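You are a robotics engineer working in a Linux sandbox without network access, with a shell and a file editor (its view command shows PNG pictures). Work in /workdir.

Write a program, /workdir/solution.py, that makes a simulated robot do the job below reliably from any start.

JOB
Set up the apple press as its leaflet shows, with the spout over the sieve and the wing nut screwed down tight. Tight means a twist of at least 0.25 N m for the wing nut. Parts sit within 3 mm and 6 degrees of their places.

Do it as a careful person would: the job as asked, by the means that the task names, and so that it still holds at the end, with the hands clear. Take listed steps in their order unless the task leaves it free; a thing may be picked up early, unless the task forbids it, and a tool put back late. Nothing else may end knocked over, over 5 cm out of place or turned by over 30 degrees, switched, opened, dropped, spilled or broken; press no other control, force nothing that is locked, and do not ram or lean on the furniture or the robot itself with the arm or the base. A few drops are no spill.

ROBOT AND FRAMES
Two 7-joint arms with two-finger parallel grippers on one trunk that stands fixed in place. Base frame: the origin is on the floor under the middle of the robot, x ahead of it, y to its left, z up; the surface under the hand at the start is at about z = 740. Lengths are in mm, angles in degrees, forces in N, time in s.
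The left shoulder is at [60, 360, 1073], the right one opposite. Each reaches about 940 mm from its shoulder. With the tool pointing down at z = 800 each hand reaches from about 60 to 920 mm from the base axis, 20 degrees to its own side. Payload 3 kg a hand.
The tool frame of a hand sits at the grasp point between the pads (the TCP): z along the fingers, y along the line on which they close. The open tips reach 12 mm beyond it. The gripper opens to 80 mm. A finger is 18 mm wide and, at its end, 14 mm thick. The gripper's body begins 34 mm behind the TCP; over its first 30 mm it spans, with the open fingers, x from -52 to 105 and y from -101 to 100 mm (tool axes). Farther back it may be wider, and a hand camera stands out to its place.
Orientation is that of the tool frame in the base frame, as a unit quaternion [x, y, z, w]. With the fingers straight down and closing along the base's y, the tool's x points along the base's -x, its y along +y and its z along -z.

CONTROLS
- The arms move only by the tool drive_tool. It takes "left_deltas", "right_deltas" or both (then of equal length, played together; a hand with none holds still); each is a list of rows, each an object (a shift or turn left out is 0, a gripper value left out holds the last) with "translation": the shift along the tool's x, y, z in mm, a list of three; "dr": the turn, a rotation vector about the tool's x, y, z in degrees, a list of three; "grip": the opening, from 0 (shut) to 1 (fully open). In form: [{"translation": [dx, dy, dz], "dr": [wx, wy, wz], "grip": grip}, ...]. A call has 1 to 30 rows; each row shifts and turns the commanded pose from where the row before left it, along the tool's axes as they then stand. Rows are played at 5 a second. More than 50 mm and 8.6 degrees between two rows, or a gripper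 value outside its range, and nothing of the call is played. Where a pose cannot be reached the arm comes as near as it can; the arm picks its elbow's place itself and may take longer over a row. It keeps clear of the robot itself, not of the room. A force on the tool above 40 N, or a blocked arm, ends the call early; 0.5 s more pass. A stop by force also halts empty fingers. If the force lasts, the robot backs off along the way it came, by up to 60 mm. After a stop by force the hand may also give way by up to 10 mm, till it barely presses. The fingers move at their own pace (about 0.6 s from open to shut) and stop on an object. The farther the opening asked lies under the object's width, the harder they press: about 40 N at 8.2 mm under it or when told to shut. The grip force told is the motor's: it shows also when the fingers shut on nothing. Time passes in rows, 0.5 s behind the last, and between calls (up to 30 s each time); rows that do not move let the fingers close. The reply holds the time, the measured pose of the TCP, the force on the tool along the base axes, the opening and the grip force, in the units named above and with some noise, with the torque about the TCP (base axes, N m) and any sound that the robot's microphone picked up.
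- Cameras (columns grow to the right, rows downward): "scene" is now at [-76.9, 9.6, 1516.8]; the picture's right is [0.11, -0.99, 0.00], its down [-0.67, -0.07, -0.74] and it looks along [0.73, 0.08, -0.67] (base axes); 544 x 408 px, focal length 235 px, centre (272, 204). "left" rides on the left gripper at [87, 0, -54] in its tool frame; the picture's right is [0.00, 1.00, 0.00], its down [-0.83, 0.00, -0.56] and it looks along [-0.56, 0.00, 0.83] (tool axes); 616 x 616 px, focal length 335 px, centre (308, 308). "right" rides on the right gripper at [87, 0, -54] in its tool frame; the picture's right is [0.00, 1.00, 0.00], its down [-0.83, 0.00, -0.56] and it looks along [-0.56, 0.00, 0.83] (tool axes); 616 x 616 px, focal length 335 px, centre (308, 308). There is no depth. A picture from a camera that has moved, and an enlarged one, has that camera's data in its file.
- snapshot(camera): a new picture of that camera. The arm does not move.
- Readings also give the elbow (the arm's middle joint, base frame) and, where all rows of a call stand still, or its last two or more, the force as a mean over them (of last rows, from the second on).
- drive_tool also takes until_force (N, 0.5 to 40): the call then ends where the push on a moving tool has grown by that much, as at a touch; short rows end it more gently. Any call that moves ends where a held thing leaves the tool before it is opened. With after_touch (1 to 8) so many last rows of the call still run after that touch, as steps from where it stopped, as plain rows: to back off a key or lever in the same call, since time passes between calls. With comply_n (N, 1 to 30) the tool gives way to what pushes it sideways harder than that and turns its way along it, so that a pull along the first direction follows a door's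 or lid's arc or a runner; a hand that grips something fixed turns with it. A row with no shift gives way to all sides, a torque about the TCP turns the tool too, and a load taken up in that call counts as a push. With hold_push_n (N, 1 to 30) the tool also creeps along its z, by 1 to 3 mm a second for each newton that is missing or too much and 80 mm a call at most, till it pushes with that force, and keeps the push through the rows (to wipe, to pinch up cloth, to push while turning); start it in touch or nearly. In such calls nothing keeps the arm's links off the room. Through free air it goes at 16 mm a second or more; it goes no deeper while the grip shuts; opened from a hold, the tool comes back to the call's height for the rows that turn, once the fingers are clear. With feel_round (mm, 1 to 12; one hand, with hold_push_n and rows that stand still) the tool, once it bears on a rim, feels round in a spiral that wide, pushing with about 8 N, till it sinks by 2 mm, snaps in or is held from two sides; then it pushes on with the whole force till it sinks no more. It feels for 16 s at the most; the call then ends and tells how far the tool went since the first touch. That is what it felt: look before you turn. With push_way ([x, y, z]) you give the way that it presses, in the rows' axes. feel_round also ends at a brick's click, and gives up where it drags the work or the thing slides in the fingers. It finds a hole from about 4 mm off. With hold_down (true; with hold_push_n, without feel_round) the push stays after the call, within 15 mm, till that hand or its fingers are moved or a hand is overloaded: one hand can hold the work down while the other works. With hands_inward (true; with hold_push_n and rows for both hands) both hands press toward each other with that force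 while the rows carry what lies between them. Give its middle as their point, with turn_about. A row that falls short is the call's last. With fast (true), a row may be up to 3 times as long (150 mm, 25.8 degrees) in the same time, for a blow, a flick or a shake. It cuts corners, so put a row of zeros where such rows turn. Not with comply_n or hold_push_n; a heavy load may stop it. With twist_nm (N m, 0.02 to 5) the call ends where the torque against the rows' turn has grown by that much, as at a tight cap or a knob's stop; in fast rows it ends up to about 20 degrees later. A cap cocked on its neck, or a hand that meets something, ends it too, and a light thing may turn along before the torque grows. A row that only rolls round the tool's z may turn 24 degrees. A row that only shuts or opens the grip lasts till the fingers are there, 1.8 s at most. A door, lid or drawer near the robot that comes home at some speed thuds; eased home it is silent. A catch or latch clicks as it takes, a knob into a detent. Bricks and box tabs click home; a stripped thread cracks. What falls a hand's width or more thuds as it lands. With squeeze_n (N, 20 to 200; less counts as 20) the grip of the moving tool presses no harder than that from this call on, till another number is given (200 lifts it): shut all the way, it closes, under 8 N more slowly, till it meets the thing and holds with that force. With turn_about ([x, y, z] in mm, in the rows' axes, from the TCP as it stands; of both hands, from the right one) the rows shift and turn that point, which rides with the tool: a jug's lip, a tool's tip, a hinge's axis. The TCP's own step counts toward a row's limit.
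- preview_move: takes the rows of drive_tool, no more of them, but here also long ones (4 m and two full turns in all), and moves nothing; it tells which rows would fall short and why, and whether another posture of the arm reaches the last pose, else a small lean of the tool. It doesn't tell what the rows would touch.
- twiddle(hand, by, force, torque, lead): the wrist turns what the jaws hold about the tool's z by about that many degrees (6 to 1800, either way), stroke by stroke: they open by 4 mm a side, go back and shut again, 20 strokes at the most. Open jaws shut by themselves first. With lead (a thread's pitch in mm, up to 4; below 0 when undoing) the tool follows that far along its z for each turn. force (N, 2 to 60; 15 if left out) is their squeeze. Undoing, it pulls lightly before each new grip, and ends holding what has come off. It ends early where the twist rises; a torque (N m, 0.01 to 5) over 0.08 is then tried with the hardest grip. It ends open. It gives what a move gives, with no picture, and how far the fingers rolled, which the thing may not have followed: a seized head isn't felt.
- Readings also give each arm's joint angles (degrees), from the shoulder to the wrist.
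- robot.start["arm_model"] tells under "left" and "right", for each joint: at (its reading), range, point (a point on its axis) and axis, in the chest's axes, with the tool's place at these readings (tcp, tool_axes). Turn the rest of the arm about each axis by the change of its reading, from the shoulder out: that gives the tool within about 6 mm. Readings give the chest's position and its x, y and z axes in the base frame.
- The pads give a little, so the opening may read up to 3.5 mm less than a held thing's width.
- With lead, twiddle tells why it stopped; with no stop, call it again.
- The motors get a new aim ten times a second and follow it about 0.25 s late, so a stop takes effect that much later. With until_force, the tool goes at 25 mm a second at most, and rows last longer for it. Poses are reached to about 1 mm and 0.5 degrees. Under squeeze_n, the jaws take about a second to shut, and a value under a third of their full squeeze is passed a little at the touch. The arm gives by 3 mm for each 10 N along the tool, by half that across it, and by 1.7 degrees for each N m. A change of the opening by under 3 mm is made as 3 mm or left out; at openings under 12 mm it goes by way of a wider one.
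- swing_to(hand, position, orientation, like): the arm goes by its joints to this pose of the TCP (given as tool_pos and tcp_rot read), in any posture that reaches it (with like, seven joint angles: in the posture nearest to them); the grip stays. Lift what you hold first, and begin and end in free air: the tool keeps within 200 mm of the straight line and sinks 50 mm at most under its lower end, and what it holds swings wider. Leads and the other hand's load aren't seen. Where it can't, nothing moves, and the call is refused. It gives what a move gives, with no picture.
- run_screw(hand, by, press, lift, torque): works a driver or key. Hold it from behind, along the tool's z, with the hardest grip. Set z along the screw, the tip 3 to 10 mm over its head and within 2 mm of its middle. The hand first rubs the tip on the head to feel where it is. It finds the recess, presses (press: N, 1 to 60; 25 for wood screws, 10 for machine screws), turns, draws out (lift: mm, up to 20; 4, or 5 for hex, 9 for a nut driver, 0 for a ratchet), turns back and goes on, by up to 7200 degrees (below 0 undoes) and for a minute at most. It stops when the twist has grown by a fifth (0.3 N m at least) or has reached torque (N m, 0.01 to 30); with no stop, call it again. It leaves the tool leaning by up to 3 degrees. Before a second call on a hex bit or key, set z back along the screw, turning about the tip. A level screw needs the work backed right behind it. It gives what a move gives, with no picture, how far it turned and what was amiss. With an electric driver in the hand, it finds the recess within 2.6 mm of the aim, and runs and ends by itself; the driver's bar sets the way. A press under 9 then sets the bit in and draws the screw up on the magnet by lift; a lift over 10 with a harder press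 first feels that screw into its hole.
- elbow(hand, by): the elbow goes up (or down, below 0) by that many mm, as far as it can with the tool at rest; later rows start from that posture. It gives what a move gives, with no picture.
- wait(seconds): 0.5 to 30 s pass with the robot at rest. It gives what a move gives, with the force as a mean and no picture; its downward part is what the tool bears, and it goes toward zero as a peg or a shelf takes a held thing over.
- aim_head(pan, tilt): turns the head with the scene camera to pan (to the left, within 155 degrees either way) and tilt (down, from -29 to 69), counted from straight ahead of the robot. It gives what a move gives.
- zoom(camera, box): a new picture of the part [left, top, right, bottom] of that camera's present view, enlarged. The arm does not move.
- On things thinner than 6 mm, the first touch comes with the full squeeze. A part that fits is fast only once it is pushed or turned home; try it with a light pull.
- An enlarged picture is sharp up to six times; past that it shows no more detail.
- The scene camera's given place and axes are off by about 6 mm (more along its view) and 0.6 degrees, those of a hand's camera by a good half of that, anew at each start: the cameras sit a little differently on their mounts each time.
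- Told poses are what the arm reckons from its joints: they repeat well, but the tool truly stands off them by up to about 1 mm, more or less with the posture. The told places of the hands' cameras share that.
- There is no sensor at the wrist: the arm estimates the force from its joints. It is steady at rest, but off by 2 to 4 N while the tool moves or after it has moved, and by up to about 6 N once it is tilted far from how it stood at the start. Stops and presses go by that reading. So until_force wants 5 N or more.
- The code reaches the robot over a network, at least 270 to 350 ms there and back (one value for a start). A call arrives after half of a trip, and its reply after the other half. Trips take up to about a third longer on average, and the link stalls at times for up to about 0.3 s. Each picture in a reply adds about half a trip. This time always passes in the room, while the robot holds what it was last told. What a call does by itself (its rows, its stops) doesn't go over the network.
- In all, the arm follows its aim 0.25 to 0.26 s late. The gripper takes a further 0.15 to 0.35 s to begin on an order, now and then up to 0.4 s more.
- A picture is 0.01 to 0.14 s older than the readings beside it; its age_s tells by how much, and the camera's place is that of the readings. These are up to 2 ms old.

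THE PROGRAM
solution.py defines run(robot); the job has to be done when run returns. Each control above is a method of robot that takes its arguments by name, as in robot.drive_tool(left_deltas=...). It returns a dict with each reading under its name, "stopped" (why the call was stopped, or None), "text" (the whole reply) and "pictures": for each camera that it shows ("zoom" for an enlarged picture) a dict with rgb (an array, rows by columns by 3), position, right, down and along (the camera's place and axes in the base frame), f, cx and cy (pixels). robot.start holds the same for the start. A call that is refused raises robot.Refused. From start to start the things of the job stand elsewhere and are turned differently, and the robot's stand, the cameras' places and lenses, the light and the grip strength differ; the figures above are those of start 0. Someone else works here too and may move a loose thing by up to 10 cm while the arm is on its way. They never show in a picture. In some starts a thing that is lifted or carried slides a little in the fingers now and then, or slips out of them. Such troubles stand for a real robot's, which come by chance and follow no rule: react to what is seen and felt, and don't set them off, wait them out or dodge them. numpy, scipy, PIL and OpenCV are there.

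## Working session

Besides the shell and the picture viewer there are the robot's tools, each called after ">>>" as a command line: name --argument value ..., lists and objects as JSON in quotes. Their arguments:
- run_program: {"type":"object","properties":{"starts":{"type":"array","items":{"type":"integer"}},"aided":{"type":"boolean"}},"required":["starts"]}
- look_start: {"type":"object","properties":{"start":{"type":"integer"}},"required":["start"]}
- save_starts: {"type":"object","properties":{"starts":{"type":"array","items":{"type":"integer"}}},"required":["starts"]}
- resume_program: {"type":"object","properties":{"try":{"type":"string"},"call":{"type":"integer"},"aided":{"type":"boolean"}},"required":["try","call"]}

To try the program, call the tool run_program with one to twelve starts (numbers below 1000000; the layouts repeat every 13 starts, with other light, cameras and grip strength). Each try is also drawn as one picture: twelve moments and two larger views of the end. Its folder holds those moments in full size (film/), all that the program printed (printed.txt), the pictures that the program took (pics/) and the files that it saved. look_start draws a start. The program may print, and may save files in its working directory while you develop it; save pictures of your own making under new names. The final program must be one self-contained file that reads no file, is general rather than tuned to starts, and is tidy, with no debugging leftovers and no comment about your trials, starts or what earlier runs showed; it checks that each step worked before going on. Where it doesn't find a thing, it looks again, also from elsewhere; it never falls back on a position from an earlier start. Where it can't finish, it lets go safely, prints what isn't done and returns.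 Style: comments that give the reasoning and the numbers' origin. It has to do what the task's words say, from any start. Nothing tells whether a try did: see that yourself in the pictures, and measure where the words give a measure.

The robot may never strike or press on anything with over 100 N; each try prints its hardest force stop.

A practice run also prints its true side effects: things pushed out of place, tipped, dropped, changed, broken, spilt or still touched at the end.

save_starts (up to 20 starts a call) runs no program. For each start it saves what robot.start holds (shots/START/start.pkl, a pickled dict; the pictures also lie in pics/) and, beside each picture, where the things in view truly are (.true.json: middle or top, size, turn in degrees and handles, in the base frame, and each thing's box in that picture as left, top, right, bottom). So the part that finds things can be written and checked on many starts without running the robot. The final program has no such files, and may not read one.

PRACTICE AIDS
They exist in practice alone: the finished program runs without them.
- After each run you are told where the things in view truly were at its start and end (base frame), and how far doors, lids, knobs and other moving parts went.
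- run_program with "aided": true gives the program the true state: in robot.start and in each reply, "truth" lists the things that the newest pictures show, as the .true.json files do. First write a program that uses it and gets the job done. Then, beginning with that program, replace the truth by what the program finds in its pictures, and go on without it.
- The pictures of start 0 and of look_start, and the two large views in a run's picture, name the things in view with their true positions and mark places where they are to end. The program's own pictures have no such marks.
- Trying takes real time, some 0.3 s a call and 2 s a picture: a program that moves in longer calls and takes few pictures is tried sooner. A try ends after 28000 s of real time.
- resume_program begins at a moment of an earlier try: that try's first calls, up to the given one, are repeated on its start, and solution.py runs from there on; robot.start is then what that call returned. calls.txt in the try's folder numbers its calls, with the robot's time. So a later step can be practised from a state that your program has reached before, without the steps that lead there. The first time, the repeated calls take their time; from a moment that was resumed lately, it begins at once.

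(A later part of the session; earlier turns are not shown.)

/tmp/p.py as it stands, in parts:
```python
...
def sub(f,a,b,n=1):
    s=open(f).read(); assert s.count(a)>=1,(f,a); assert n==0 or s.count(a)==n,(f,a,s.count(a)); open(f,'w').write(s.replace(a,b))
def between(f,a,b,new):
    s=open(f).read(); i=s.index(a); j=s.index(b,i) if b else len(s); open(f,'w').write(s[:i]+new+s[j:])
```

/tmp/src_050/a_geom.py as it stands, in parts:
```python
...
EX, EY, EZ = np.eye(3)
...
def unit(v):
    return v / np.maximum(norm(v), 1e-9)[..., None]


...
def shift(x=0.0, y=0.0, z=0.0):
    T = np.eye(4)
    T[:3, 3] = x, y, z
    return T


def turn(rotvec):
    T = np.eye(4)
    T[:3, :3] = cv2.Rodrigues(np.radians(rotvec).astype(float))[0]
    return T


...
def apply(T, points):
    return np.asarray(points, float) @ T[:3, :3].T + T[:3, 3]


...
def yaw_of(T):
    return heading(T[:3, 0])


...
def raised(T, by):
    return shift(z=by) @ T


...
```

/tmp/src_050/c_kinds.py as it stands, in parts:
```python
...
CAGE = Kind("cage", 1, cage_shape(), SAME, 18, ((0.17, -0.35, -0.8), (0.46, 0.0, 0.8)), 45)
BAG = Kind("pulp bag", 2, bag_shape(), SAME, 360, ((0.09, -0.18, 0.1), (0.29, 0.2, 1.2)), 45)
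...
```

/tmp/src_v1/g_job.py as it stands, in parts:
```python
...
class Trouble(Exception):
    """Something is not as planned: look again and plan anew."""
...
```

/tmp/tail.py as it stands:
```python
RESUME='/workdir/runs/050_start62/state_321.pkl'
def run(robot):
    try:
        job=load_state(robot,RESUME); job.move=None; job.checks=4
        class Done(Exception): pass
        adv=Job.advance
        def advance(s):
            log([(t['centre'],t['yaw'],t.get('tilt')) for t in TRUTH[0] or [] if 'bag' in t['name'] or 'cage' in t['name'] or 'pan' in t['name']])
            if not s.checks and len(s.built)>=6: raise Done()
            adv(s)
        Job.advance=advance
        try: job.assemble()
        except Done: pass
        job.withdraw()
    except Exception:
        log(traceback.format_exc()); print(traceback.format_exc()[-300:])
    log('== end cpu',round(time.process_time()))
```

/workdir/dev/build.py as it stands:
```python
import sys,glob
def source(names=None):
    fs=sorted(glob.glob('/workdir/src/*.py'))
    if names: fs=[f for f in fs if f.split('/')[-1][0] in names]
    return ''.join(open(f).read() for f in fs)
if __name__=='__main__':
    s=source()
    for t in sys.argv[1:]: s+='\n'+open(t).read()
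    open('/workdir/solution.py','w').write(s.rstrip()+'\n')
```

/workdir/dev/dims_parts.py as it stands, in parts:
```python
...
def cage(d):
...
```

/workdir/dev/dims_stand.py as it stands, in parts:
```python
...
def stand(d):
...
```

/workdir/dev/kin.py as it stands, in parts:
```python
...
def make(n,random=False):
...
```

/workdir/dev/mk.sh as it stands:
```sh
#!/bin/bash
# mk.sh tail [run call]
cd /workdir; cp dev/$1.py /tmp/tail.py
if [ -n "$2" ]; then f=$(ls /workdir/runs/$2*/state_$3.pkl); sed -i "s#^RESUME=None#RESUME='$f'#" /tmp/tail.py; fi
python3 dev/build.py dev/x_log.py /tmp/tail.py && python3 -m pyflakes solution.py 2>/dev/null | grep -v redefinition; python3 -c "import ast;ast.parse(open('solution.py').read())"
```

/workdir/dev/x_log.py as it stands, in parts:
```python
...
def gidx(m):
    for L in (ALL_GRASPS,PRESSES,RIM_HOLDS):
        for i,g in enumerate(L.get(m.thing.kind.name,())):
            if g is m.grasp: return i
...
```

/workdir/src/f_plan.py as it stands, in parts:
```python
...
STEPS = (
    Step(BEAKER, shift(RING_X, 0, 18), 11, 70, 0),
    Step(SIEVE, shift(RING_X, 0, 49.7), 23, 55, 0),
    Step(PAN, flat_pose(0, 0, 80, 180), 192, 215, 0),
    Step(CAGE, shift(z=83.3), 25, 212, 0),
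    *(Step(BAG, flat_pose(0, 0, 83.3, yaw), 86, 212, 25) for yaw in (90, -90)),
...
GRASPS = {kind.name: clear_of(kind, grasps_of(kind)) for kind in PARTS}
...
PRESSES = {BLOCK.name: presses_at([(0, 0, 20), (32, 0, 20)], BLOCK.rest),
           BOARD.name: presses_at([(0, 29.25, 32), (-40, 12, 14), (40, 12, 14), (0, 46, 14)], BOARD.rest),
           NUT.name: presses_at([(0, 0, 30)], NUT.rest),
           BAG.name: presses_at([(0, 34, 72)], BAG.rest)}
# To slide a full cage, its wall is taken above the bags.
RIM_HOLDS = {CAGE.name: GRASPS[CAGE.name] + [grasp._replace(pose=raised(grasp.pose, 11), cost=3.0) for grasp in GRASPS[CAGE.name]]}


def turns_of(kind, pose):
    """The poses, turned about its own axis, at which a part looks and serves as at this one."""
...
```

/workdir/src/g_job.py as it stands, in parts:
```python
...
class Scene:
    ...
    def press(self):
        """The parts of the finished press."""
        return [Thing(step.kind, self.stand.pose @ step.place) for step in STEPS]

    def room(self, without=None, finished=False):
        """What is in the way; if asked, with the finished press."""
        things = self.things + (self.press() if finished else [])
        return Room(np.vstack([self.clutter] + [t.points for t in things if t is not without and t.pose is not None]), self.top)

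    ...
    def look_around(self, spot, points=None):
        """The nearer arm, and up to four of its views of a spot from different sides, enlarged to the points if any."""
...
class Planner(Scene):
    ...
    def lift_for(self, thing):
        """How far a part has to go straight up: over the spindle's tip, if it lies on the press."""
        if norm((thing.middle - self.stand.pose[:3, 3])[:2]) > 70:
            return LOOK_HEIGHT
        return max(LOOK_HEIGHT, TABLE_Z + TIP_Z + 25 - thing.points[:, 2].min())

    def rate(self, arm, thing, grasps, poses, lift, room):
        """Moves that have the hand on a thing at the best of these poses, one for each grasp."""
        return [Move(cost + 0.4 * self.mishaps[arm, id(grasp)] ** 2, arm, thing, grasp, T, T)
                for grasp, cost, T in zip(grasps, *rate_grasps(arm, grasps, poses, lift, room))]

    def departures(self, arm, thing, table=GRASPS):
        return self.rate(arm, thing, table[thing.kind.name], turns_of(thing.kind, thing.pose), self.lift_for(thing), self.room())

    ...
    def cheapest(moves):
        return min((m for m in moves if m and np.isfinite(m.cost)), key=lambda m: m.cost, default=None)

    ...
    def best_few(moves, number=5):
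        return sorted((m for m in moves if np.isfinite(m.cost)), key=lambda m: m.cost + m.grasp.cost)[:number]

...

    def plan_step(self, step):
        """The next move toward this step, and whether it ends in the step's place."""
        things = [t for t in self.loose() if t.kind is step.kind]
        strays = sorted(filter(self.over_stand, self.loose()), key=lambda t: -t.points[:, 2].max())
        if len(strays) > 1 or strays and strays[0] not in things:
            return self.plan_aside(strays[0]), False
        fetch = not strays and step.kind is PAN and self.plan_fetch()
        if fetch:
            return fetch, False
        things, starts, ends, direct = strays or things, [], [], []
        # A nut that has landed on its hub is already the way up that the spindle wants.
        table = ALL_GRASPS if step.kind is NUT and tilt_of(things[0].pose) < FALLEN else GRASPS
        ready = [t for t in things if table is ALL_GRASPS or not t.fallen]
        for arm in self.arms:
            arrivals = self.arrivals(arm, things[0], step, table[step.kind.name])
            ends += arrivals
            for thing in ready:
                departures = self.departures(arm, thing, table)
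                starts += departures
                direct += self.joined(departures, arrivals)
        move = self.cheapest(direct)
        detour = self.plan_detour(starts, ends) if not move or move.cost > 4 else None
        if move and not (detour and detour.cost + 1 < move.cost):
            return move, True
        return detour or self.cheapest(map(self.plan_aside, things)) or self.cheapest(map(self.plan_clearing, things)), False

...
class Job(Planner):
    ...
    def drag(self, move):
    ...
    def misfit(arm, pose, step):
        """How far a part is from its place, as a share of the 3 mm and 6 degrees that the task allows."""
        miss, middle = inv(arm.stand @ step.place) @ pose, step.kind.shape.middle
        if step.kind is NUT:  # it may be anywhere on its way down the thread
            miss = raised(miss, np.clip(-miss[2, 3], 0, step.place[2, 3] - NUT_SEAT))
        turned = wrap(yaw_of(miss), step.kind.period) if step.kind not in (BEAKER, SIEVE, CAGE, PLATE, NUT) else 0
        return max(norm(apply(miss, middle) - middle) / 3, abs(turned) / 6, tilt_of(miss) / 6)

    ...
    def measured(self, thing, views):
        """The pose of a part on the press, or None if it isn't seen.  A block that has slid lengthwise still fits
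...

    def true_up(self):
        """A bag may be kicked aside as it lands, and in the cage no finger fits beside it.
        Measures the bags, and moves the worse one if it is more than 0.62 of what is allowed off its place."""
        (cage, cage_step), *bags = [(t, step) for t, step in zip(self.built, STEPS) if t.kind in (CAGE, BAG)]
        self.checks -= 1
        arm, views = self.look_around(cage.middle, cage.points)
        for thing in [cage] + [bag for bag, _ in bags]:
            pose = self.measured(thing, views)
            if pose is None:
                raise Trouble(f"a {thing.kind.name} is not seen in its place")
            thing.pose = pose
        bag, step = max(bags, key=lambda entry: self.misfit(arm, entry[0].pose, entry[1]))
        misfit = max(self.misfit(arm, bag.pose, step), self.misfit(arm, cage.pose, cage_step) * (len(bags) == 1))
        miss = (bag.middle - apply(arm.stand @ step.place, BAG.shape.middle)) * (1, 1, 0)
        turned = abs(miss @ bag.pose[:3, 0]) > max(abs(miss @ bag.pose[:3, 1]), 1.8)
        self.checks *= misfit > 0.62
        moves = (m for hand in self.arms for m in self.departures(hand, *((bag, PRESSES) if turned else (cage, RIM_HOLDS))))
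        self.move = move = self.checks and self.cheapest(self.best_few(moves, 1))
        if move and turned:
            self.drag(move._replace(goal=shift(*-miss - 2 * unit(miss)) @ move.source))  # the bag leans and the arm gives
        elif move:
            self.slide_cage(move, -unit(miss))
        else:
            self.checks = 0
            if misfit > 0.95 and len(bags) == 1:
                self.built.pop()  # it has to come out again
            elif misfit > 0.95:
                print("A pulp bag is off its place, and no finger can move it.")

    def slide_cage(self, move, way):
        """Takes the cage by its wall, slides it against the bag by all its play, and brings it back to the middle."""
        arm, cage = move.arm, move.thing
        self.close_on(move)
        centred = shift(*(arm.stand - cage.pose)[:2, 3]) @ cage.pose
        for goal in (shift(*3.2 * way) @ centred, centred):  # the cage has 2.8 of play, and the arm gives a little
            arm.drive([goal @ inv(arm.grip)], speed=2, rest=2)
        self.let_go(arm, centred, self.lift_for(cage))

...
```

```bash
cd /workdir && bash dev/mk.sh x_t 046_start59 198
```

```text
(no output)
```

>>> resume_program --try "046_start59" --call 198 --aided true

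```text
start 59: the program ran to its end; ended at 648 s after 42 calls; force stops 0; side effects: none; picture: runs/056_start59/film.png
truly, at the start (base frame, mm): press stand middle [606.0, 54.0, 873.0], turned -91.0 degrees; juice beaker middle [515.0, 220.0, 765.0], turned -60.0 degrees; juice sieve middle [542.0, 338.0, 753.0], turned 28.0 degrees; drip pan middle [696.0, 268.0, 751.0], turned 164.0 degrees; slatted cage middle [757.0, -142.0, 780.0], turned -26.0 degrees; apple pulp bag middle [600.0, 532.0, 776.0], turned 110.0 degrees; half-moon board middle [596.0, -216.0, 756.0], turned 82.0 degrees; apple pulp bag middle [805.0, 498.0, 776.0], turned 78.0 degrees; half-moon board middle [735.0, -295.0, 756.0], turned -1.0 degrees; pressing block middle [823.0, 34.0, 750.0], turned 6.0 degrees; pressing block middle [507.0, -129.0, 750.0], turned 1.0 degrees; pressing block middle [510.0, -231.0, 750.0], turned 69.0 degrees; pressing block middle [612.0, -451.0, 750.0], turned 123.0 degrees; pressure plate middle [488.0, -348.0, 750.0], turned 0.0 degrees; wing nut middle [460.0, 396.0, 755.0], turned 96.0 degrees
truly, at the end (base frame, mm): press stand middle [606.0, 54.0, 873.0], turned -91.0 degrees; juice beaker middle [533.0, 55.0, 783.0], turned -91.0 degrees; juice sieve middle [534.0, 55.0, 803.0], turned -93.0 degrees; drip pan middle [624.0, 53.0, 831.0], turned -91.0 degrees; slatted cage middle [636.0, 51.0, 863.0], turned 175.0 degrees; apple pulp bag middle [664.0, 52.0, 859.0], turned -91.0 degrees; half-moon board middle [596.0, -216.0, 756.0], turned 82.0 degrees; apple pulp bag middle [608.0, 54.0, 859.0], turned 87.0 degrees; half-moon board middle [735.0, -295.0, 756.0], turned -1.0 degrees; pressing block middle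 [780.0, 176.0, 750.0], turned 6.0 degrees; pressing block middle [507.0, -129.0, 750.0], turned 1.0 degrees; pressing block middle [510.0, -231.0, 750.0], turned 69.0 degrees; pressing block middle [612.0, -451.0, 750.0], turned 123.0 degrees; pressure plate middle [488.0, -348.0, 750.0], turned 0.0 degrees; wing nut middle [460.0, 396.0, 755.0], turned 96.0 degrees
```

```bash
cd /workdir && grep "^==\|^!!\|TROUB\|STOP\|verdict\|^\[" runs/056_start59/log.txt | cut -c1-250
```

```text
[]
== true_up
!! trued {'pulp bag44': '[ 0.2  0.5 -0. ] -1.4 0.23', 'pulp bag27': '[-0.2  2.  -0.1] -0.6 0.68', 'cage37': '[ 0.9 -1.2 -0.4] -0.8 0.53'} checks 3
[([624.0, 53.0, 831.0], -91.0, 0), ([636.0, 51.0, 863.0], 177.0, 0), ([665.0, 53.0, 859.0], -91.0, 0), ([608.0, 54.0, 859.0], 88.0, 0)]
== true_up
!! trued {'pulp bag44': '[0.4 0.6 0.3] -1.4 0.25', 'pulp bag27': '[0.5 0.4 0.2] 0.3 0.24', 'cage37': '[ 0.  -1.6 -0.2] -4.2 0.53'} checks 0
[([624.0, 53.0, 831.0], -91.0, 0), ([636.0, 51.0, 863.0], 175.0, 0), ([664.0, 52.0, 859.0], -91.0, 0), ([608.0, 54.0, 859.0], 87.0, 0)]
== end cpu 5
```

```bash
cd /workdir && cat dev/kin.py dev/common.py dev/build.py
```

```text
# kinematic dry run of the planner: kin.py first last [random]
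exec(open('/workdir/dev/common.py').read())
clutter=lambda *a:JOB[0].clutter
JOB=[None]
class Mock:
    class Refused(Exception): pass
    def __init__(s,start): s.start=start; s.job=None; s.rows=0
    def arm(s,k): return [a for a in s.job.arms if a.side+'_deltas' in k][0]
    def drive_tool(s,**k):
        a=s.arm(k); T=a.pose; q7=a.reading('joint angles')[6]; o=a.opening; P=[]
        for r in k[a.side+'_deltas']:
            T=T@shift(*r.get('translation',(0,0,0)))@turn(np.array(r.get('dr',(0,0,0)),float)); P.append(T); o=r['grip']*80 if 'grip' in r else o; s.rows+=1
        if o==0 and s.job.move: o=s.job.move.grasp.width
        q,st=a.chain.postures(np.array(P)); q[:,6]=np.unwrap(np.r_[q7,q[:,6]],period=360)[1:]
        stop='touch' if s.job.move and not s.job.move.grasp.width and 'until_force' in k and len(P)==1 else None
        return {a.side+'_tool_pos':T[:3,3],a.side+'_tcp_rot':Rotation.from_matrix(T[:3,:3]).as_quat(),a.side+'_opening':o,a.side+'_joint angles':q[-1],'stopped':stop}
Arm.raise_elbow=Arm.regain_posture=lambda s:None
def locate(kind,T,*a,**k): return T,1.0
class Dry(Job):
    def look(s,arm): return None
    def measure_grip(s,*a): return True
    def measured(s,thing,views): return thing.pose if not s.checks or s.checks<4 or thing.kind is not BAG else thing.pose
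    def look_around(s,*a): return s.arms[0],[]
    def true_up(s):
        s.checks=0; m=s.cheapest(m for hand in s.arms for m in s.departures(hand,s.built[-2])); s.out.append(f'trueup {m and round(m.cost,1)}')
    def search(s,thing):
        if lean_of(thing.kind,thing.pose)>1:
            m=thing.middle; T=righted(thing.kind,toppled(thing.kind,thing.pose)); s.out.append(f'->{lean_of(thing.kind,T):.0f}')
            if lean_of(thing.kind,T)<4: T=flat_pose(0,0,0,yaw_of(T@inv(thing.kind.rest)))@thing.kind.rest
            thing.pose=s.landings(thing.kind,T,[m[:2]])[0]
        return s.arms[0]
    def inspect(s): pass
    def overview(s): return []
    def still_there(s,*a): return True
    def screw(s): s.tight=True
    def plan(s,step):
        t=time.time(); m,final=super().plan(step); t=time.time()-t
        if len(s.out)>14: raise KeyboardInterrupt
        if any(v>7 for v in s.mishaps.values()): s.out.append('noroute%d'%sum(v>7 for v in s.mishaps.values()))
        if m and (not final or m.cost>4): s.out.append(f"{'' if final else 'aside-' if m.grasp.width else 'drag-'}{m.thing.kind.name.split()[-1]}@{len(s.built)}:{m.arm.side[0]}{m.cost:.1f}/{m.grasp.cost:.1f}"+(f"({t:.0f}s)" if t>6 else ''))
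        return m,final
def make(n,random=False):
    f=SURVEYS[n%13]; truth,log,start=pickle.load(open(f,'rb')); robot=Mock(start); job=Dry(robot); robot.job=JOB[0]=job; job.out=[]
    job.top,job.clutter=pickle.load(open(f[:-4]+'_clutter.pkl','rb'))
    tp=true_poses(truth); job.things=[Thing(KINDS[k],T) for k,T in sorted(tp,key=lambda e:e[0]!='stand')]; job.stand=job.things[0]
    job.layout=int(f.split('start')[1].split('/')[0])%13
    for a in job.arms: a.stand=job.stand.pose; a.drive([a.home])
    if random:
        rng=np.random.default_rng(n); inside=ndimage.distance_transform_edt(np.pad(job.top,1))[1:-1,1:-1]*CELL
        for t in job.things[1:]*2:
            tree=cKDTree(job.room(t).points[:,:2]); c=t.middle; old=t.pose
            for _ in range(60):
                t.pose=shift(*c[:2]+rng.uniform(-130,130,2))@turn(rng.uniform(0,360)*EZ)@shift(*-c[:2])@old; p=t.points[::7,:2]
                ij=np.clip(((p-(AREA[0][0],AREA[1][0]))/CELL).astype(int),0,np.array(inside.shape)-1)
                far=780 if t.kind in(BEAKER,SIEVE,PLATE) else 900
                if tree.query(p)[0].min()>28 and inside[tuple(ij.T)].min()>15 and min(norm((t.middle-a.shoulder)[:2]) for a in job.arms)<far and t.middle[0]>490: break
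            else: t.pose=old
    return job
if __name__=='__main__':
    import builtins
    for n in range(int(sys.argv[1]),int(sys.argv[2])):
        job=make(n,len(sys.argv)>3); t=time.time(); msgs=Counter(); print=lambda s:msgs.update([f"{len(job.built)}{s[14:]}"])
        try: job.assemble(); res='ok'
        except (Trouble,KeyboardInterrupt) as e:
            res='FAIL '+' '.join(f"{t.middle[:2].round()} d{min(norm((t.middle-a.shoulder)[:2]) for a in job.arms):.0f} r{wrap(yaw_of(t.pose)-heading(t.middle-min(job.arms,key=lambda a:norm(t.middle-a.shoulder)).shoulder)):.0f}" for t in job.loose() if t.kind is STEPS[len(job.built)].kind)
        builtins.print(n,f'L{job.layout}',res,f"{time.time()-t:.0f}s rows {job.link.robot.rows}",*job.out[:9],dict(msgs) or '',flush=True)
import sys; sys.path.insert(0,'/workdir/dev')
from build import source
exec(compile(source(),'src','exec'))
import pickle,glob,json,time
from PIL import Image
np.set_printoptions(precision=2,suppress=True,linewidth=170)
def tile(L,out='/tmp/m.png',cols=3,size=None):
    if size: L=[cv2.resize(np.ascontiguousarray(i),(size,size*i.shape[0]//i.shape[1]),interpolation=cv2.INTER_AREA) for i in L]
    cols=min(cols,len(L)); h=max(i.shape[0] for i in L); w=max(i.shape[1] for i in L)
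    W=np.zeros((h*((len(L)+cols-1)//cols),w*cols,3),np.uint8)
    for k,i in enumerate(L): W[h*(k//cols):h*(k//cols)+i.shape[0],w*(k%cols):w*(k%cols)+i.shape[1]]=i
    Image.fromarray(W).save(out)
def toolpose(r,h): return pose_of(Rotation.from_quat(r[h+'_tcp_rot']).as_matrix().T,r[h+'_tool_pos'])
NAMES={'press stand':'stand','juice beaker':'beaker','juice sieve':'sieve','drip pan':'pan','slatted cage':'cage','apple pulp bag':'bag','half-moon board':'board','pressing block':'block','pressure plate':'plate','wing nut':'nut'}
def true_poses(truth):
    out=[]
    for t in truth:
        n=NAMES.get(t['name']); 
        if not n: continue
        x,y,_=t['centre']; yaw=t['yaw']; z=t['foot_top_z'][0]
        T={'stand':flat_pose(x,y,z,yaw+90)@shift(30),'pan':flat_pose(x,y,z,yaw-90)@shift(-10.5),'bag':flat_pose(x,y,z,yaw)@shift(0,-27),'board':flat_pose(x,y,z,yaw)@shift(0,-27.3),
           'nut':flat_pose(x,y,z+15,yaw-180)@turn(-90*EX)@shift(0,0,-20)}.get(n,flat_pose(x,y,z,yaw))
        out.append((n,T))
    return out
SURVEYS=sorted(glob.glob('/workdir/runs/01[12]_start*/survey.pkl'))
def draw(view,things,rgb,scale=1):
    im=cv2.resize(np.ascontiguousarray(rgb),None,fx=scale,fy=scale,interpolation=cv2.INTER_CUBIC)
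    for sh,T in things:
        P,n,w,d=outline(sh,T,view,[t for t in things if t[1] is not T])
        for p,ww in zip((view.project(P)+.5)*scale-.5,w): cv2.circle(im,tuple((p*16).astype(int)),14,(0,255,255) if ww>0.41 else (255,0,255),-1,cv2.LINE_AA,4)
    return im[::-1,::-1]
def told_tool(p): return pose_of([p['right'],p['down'],p['along']],p['position'])@inv(CAMERA)
KINDS=dict(stand=STAND,pan=PAN,cage=CAGE,bag=BAG,board=BOARD,block=BLOCK,plate=PLATE,nut=NUT,sieve=SIEVE,beaker=BEAKER)
def perr(kind,T,tp):
    d=min((difference(T,X) for n,X in tp if KINDS[n] is kind),key=lambda d:norm(d[:3])); 
    return np.r_[d[:2],wrap(d[5],kind.period) if kind.period else 0]
import sys,glob
def source(names=None):
    fs=sorted(glob.glob('/workdir/src/*.py'))
    if names: fs=[f for f in fs if f.split('/')[-1][0] in names]
    return ''.join(open(f).read() for f in fs)
if __name__=='__main__':
    s=source()
    for t in sys.argv[1:]: s+='\n'+open(t).read()
    open('/workdir/solution.py','w').write(s.rstrip()+'\n')
```

```bash
cd /workdir/src && cat > /tmp/e.py <<'E'
import sys; sys.path.insert(0,'/workdir/dev')
from p import *
between('g_job.py','    def true_up(self):','    def slide_cage(self','''    def true_up(self):
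        """A bag may be kicked aside as it lands, and in the cage no finger fits beside it.  Measures the cage and the
        bags, and moves the worst of them if it is off its place by more than 0.62 of what is allowed."""
        steps = {thing: step for thing, step in zip(self.built, STEPS) if thing.kind in (CAGE, BAG)}
        cage, *bags = steps
        self.checks -= 1
        arm, views = self.look_around(cage.middle, cage.points)
        for thing in steps:
            pose = self.measured(thing, views)
            if pose is None:
                raise Trouble(f"a {thing.kind.name} is not seen in its place")
            thing.pose = pose
        misfits = {thing: self.misfit(arm, thing.pose, step) for thing, step in steps.items()}
        worst = max(steps, key=misfits.get)
        miss = (apply(arm.stand @ steps[worst].place, worst.kind.shape.middle) - worst.middle) * (1, 1, 0)
        self.move = self.plan_truing(worst, cage, miss) if self.checks and misfits[worst] > 0.62 else None
        if not self.move:
            self.checks = 0
            if misfits[worst] > 0.95 and len(bags) == 1:
                self.built.pop()  # the bag has to come out again
            elif misfits[worst] > 0.95:
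                print(f"A {worst.kind.name} is off its place, and no finger can move it.")
        elif self.move.thing is cage:
            self.slide_cage(self.move, unit(miss))
        else:
            self.drag(self.move)

''')
sub('g_job.py','''    def plan_step(self, step):''','''    def plan_truing(self, thing, cage, way):
        """The move that shifts the cage, or a bag in it, this way.  The cage's wall does the pushing; but it would turn
        a bag that has to go along its flat side, which is therefore dragged by its top."""
        along, across = np.abs(way @ thing.pose[:3, :2])
        if thing.kind is BAG and along > max(across, 1.8):
            move = self.cheapest(m for arm in self.arms for m in self.departures(arm, thing, PRESSES))
            return move and move._replace(goal=shift(*way + 2 * unit(way)) @ move.source)  # the bag leans, the arm gives
        square = [T for T in turns_of(CAGE, cage.pose) if abs(T[:3, 0] @ unit(way)) > 0.75]  # or the cage would swivel
        return self.cheapest(self.best_few(
            m for arm in self.arms for m in self.rate(arm, cage, RIM_HOLDS, square, self.lift_for(cage), self.room()))[:1])

    def plan_step(self, step):''')
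sub('f_plan.py','''RIM_HOLDS = {CAGE.name: GRASPS[CAGE.name] + [grasp._replace(pose=raised(grasp.pose, 11), cost=3.0) for grasp in GRASPS[CAGE.name]]}
''','''RIM_HOLDS = GRASPS[CAGE.name] + [grasp._replace(pose=raised(grasp.pose, 11), cost=3.0) for grasp in GRASPS[CAGE.name]]
''')
E
python3 /tmp/e.py && cd /workdir && sed -i 's/^    for L in (ALL_GRASPS,PRESSES,RIM_HOLDS):/    for L in (ALL_GRASPS,PRESSES):/' dev/x_log.py && cat > dev/t_tru.py <<'E'
src=open('/workdir/dev/kin.py').read().split("if __name__")[0]; exec(src)
for n in range(13):
    job=make(n); out=[]
    for nb in (1,2):
        P=job.press()[:4+nb]; job.things=[job.stand]+P; job.built=P; cage=P[3]; bag=P[-1]
        row=[]
        for a in (0,45,90,135):
            m=job.plan_truing(cage,cage,apply(job.stand.pose@turn(a*EZ),2*EX)-job.stand.pose[:3,3]); row.append(m and f'{m.arm.side[0]}{m.cost:.1f}/{m.grasp.cost:.0f}')
        m=job.plan_truing(bag,cage,bag.pose[:3,0]*3); row.append(m and f'top{m.cost:.1f}')
        out.append(row)
    print(job.layout,round(yaw_of(job.stand.pose)),out,flush=True)
E
cd dev && OMP_NUM_THREADS=1 python3 t_tru.py
```

```text
0 1 [['l1.1/0', 'r0.9/0', 'l0.8/0', 'l0.8/0', 'top0.2'], ['r0.4/3', 'r0.4/3', 'r0.5/3', 'l0.5/3', 'top0.5']]
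1 -6 [['l0.8/0', 'r1.0/0', 'l0.9/0', 'l0.8/0', 'top0.2'], ['l0.4/3', 'l0.4/3', 'r0.5/3', 'l0.4/3', 'top0.3']]
3 180 [['l0.7/0', 'l0.7/0', 'l0.8/0', 'l0.8/0', 'top0.2'], ['l0.3/3', 'l0.3/3', 'l0.4/3', 'l0.4/3', 'top0.2']]
10 4 [['l0.7/0', 'r0.8/0', 'r0.8/0', 'l0.7/0', 'top0.2'], ['r0.4/3', 'r0.4/3', 'l0.5/3', 'l0.4/3', 'top0.3']]
12 -176 [['r0.7/0', 'r0.8/0', 'r0.8/0', 'r0.7/0', 'top0.3'], ['r0.4/3', 'r0.4/3', 'l0.5/3', 'l0.5/3', 'top0.2']]
2 -2 [['l0.8/0', 'r0.8/0', 'l0.8/0', 'l0.8/0', 'top0.2'], ['r0.4/3', 'r0.4/3', 'l0.5/3', 'l0.4/3', 'top0.3']]
7 -1 [['l0.8/0', 'r0.8/0', 'r0.8/0', 'l0.8/0', 'top0.2'], ['r0.4/3', 'r0.4/3', 'r0.5/3', 'l0.4/3', 'top0.3']]
9 -6 [['l0.8/0', 'r0.9/0', 'r0.9/0', 'l0.8/0', 'top0.2'], ['l0.4/3', 'l0.4/3', 'r0.5/3', 'l0.4/3', 'top0.3']]
11 0 [['l0.8/0', 'r1.0/0', 'l0.9/0', 'l0.8/0', 'top0.2'], ['l0.4/3', 'r0.5/3', 'r0.5/3', 'l0.4/3', 'top0.4']]
5 -15 [['l0.8/0', 'r1.0/0', 'l0.9/0', 'l0.8/0', 'top0.2'], ['l0.4/3', 'r0.4/3', 'r0.4/3', 'l0.4/3', 'top0.6']]
4 0 [['l0.8/0', 'r1.0/0', 'l0.9/0', 'l0.8/0', 'top0.2'], ['l0.4/3', 'r0.5/3', 'r0.5/3', 'l0.4/3', 'top0.4']]
6 2 [['l0.8/0', 'r1.0/0', 'l0.9/0', 'l0.8/0', 'top0.2'], ['l0.3/3', 'l0.3/3', 'r0.5/3', 'l0.4/3', 'top0.3']]
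8 -1 [['l0.8/0', 'r0.8/0', 'r0.8/0', 'l0.8/0', 'top0.2'], ['r0.4/3', 'r0.4/3', 'r0.5/3', 'l0.4/3', 'top0.4']]
```

```bash
cd /workdir && cat dev/x_run.py && bash dev/mk.sh x_run
```

```text
RESUME=None
_run=run
def run(robot):
    try:
        if RESUME:
            job=load_state(robot,RESUME); job.assemble(); job.withdraw()
        else: _run(robot)
    except Exception:
        log(traceback.format_exc()); print(traceback.format_exc()[-300:])
    log('== end cpu',round(time.process_time()))
```

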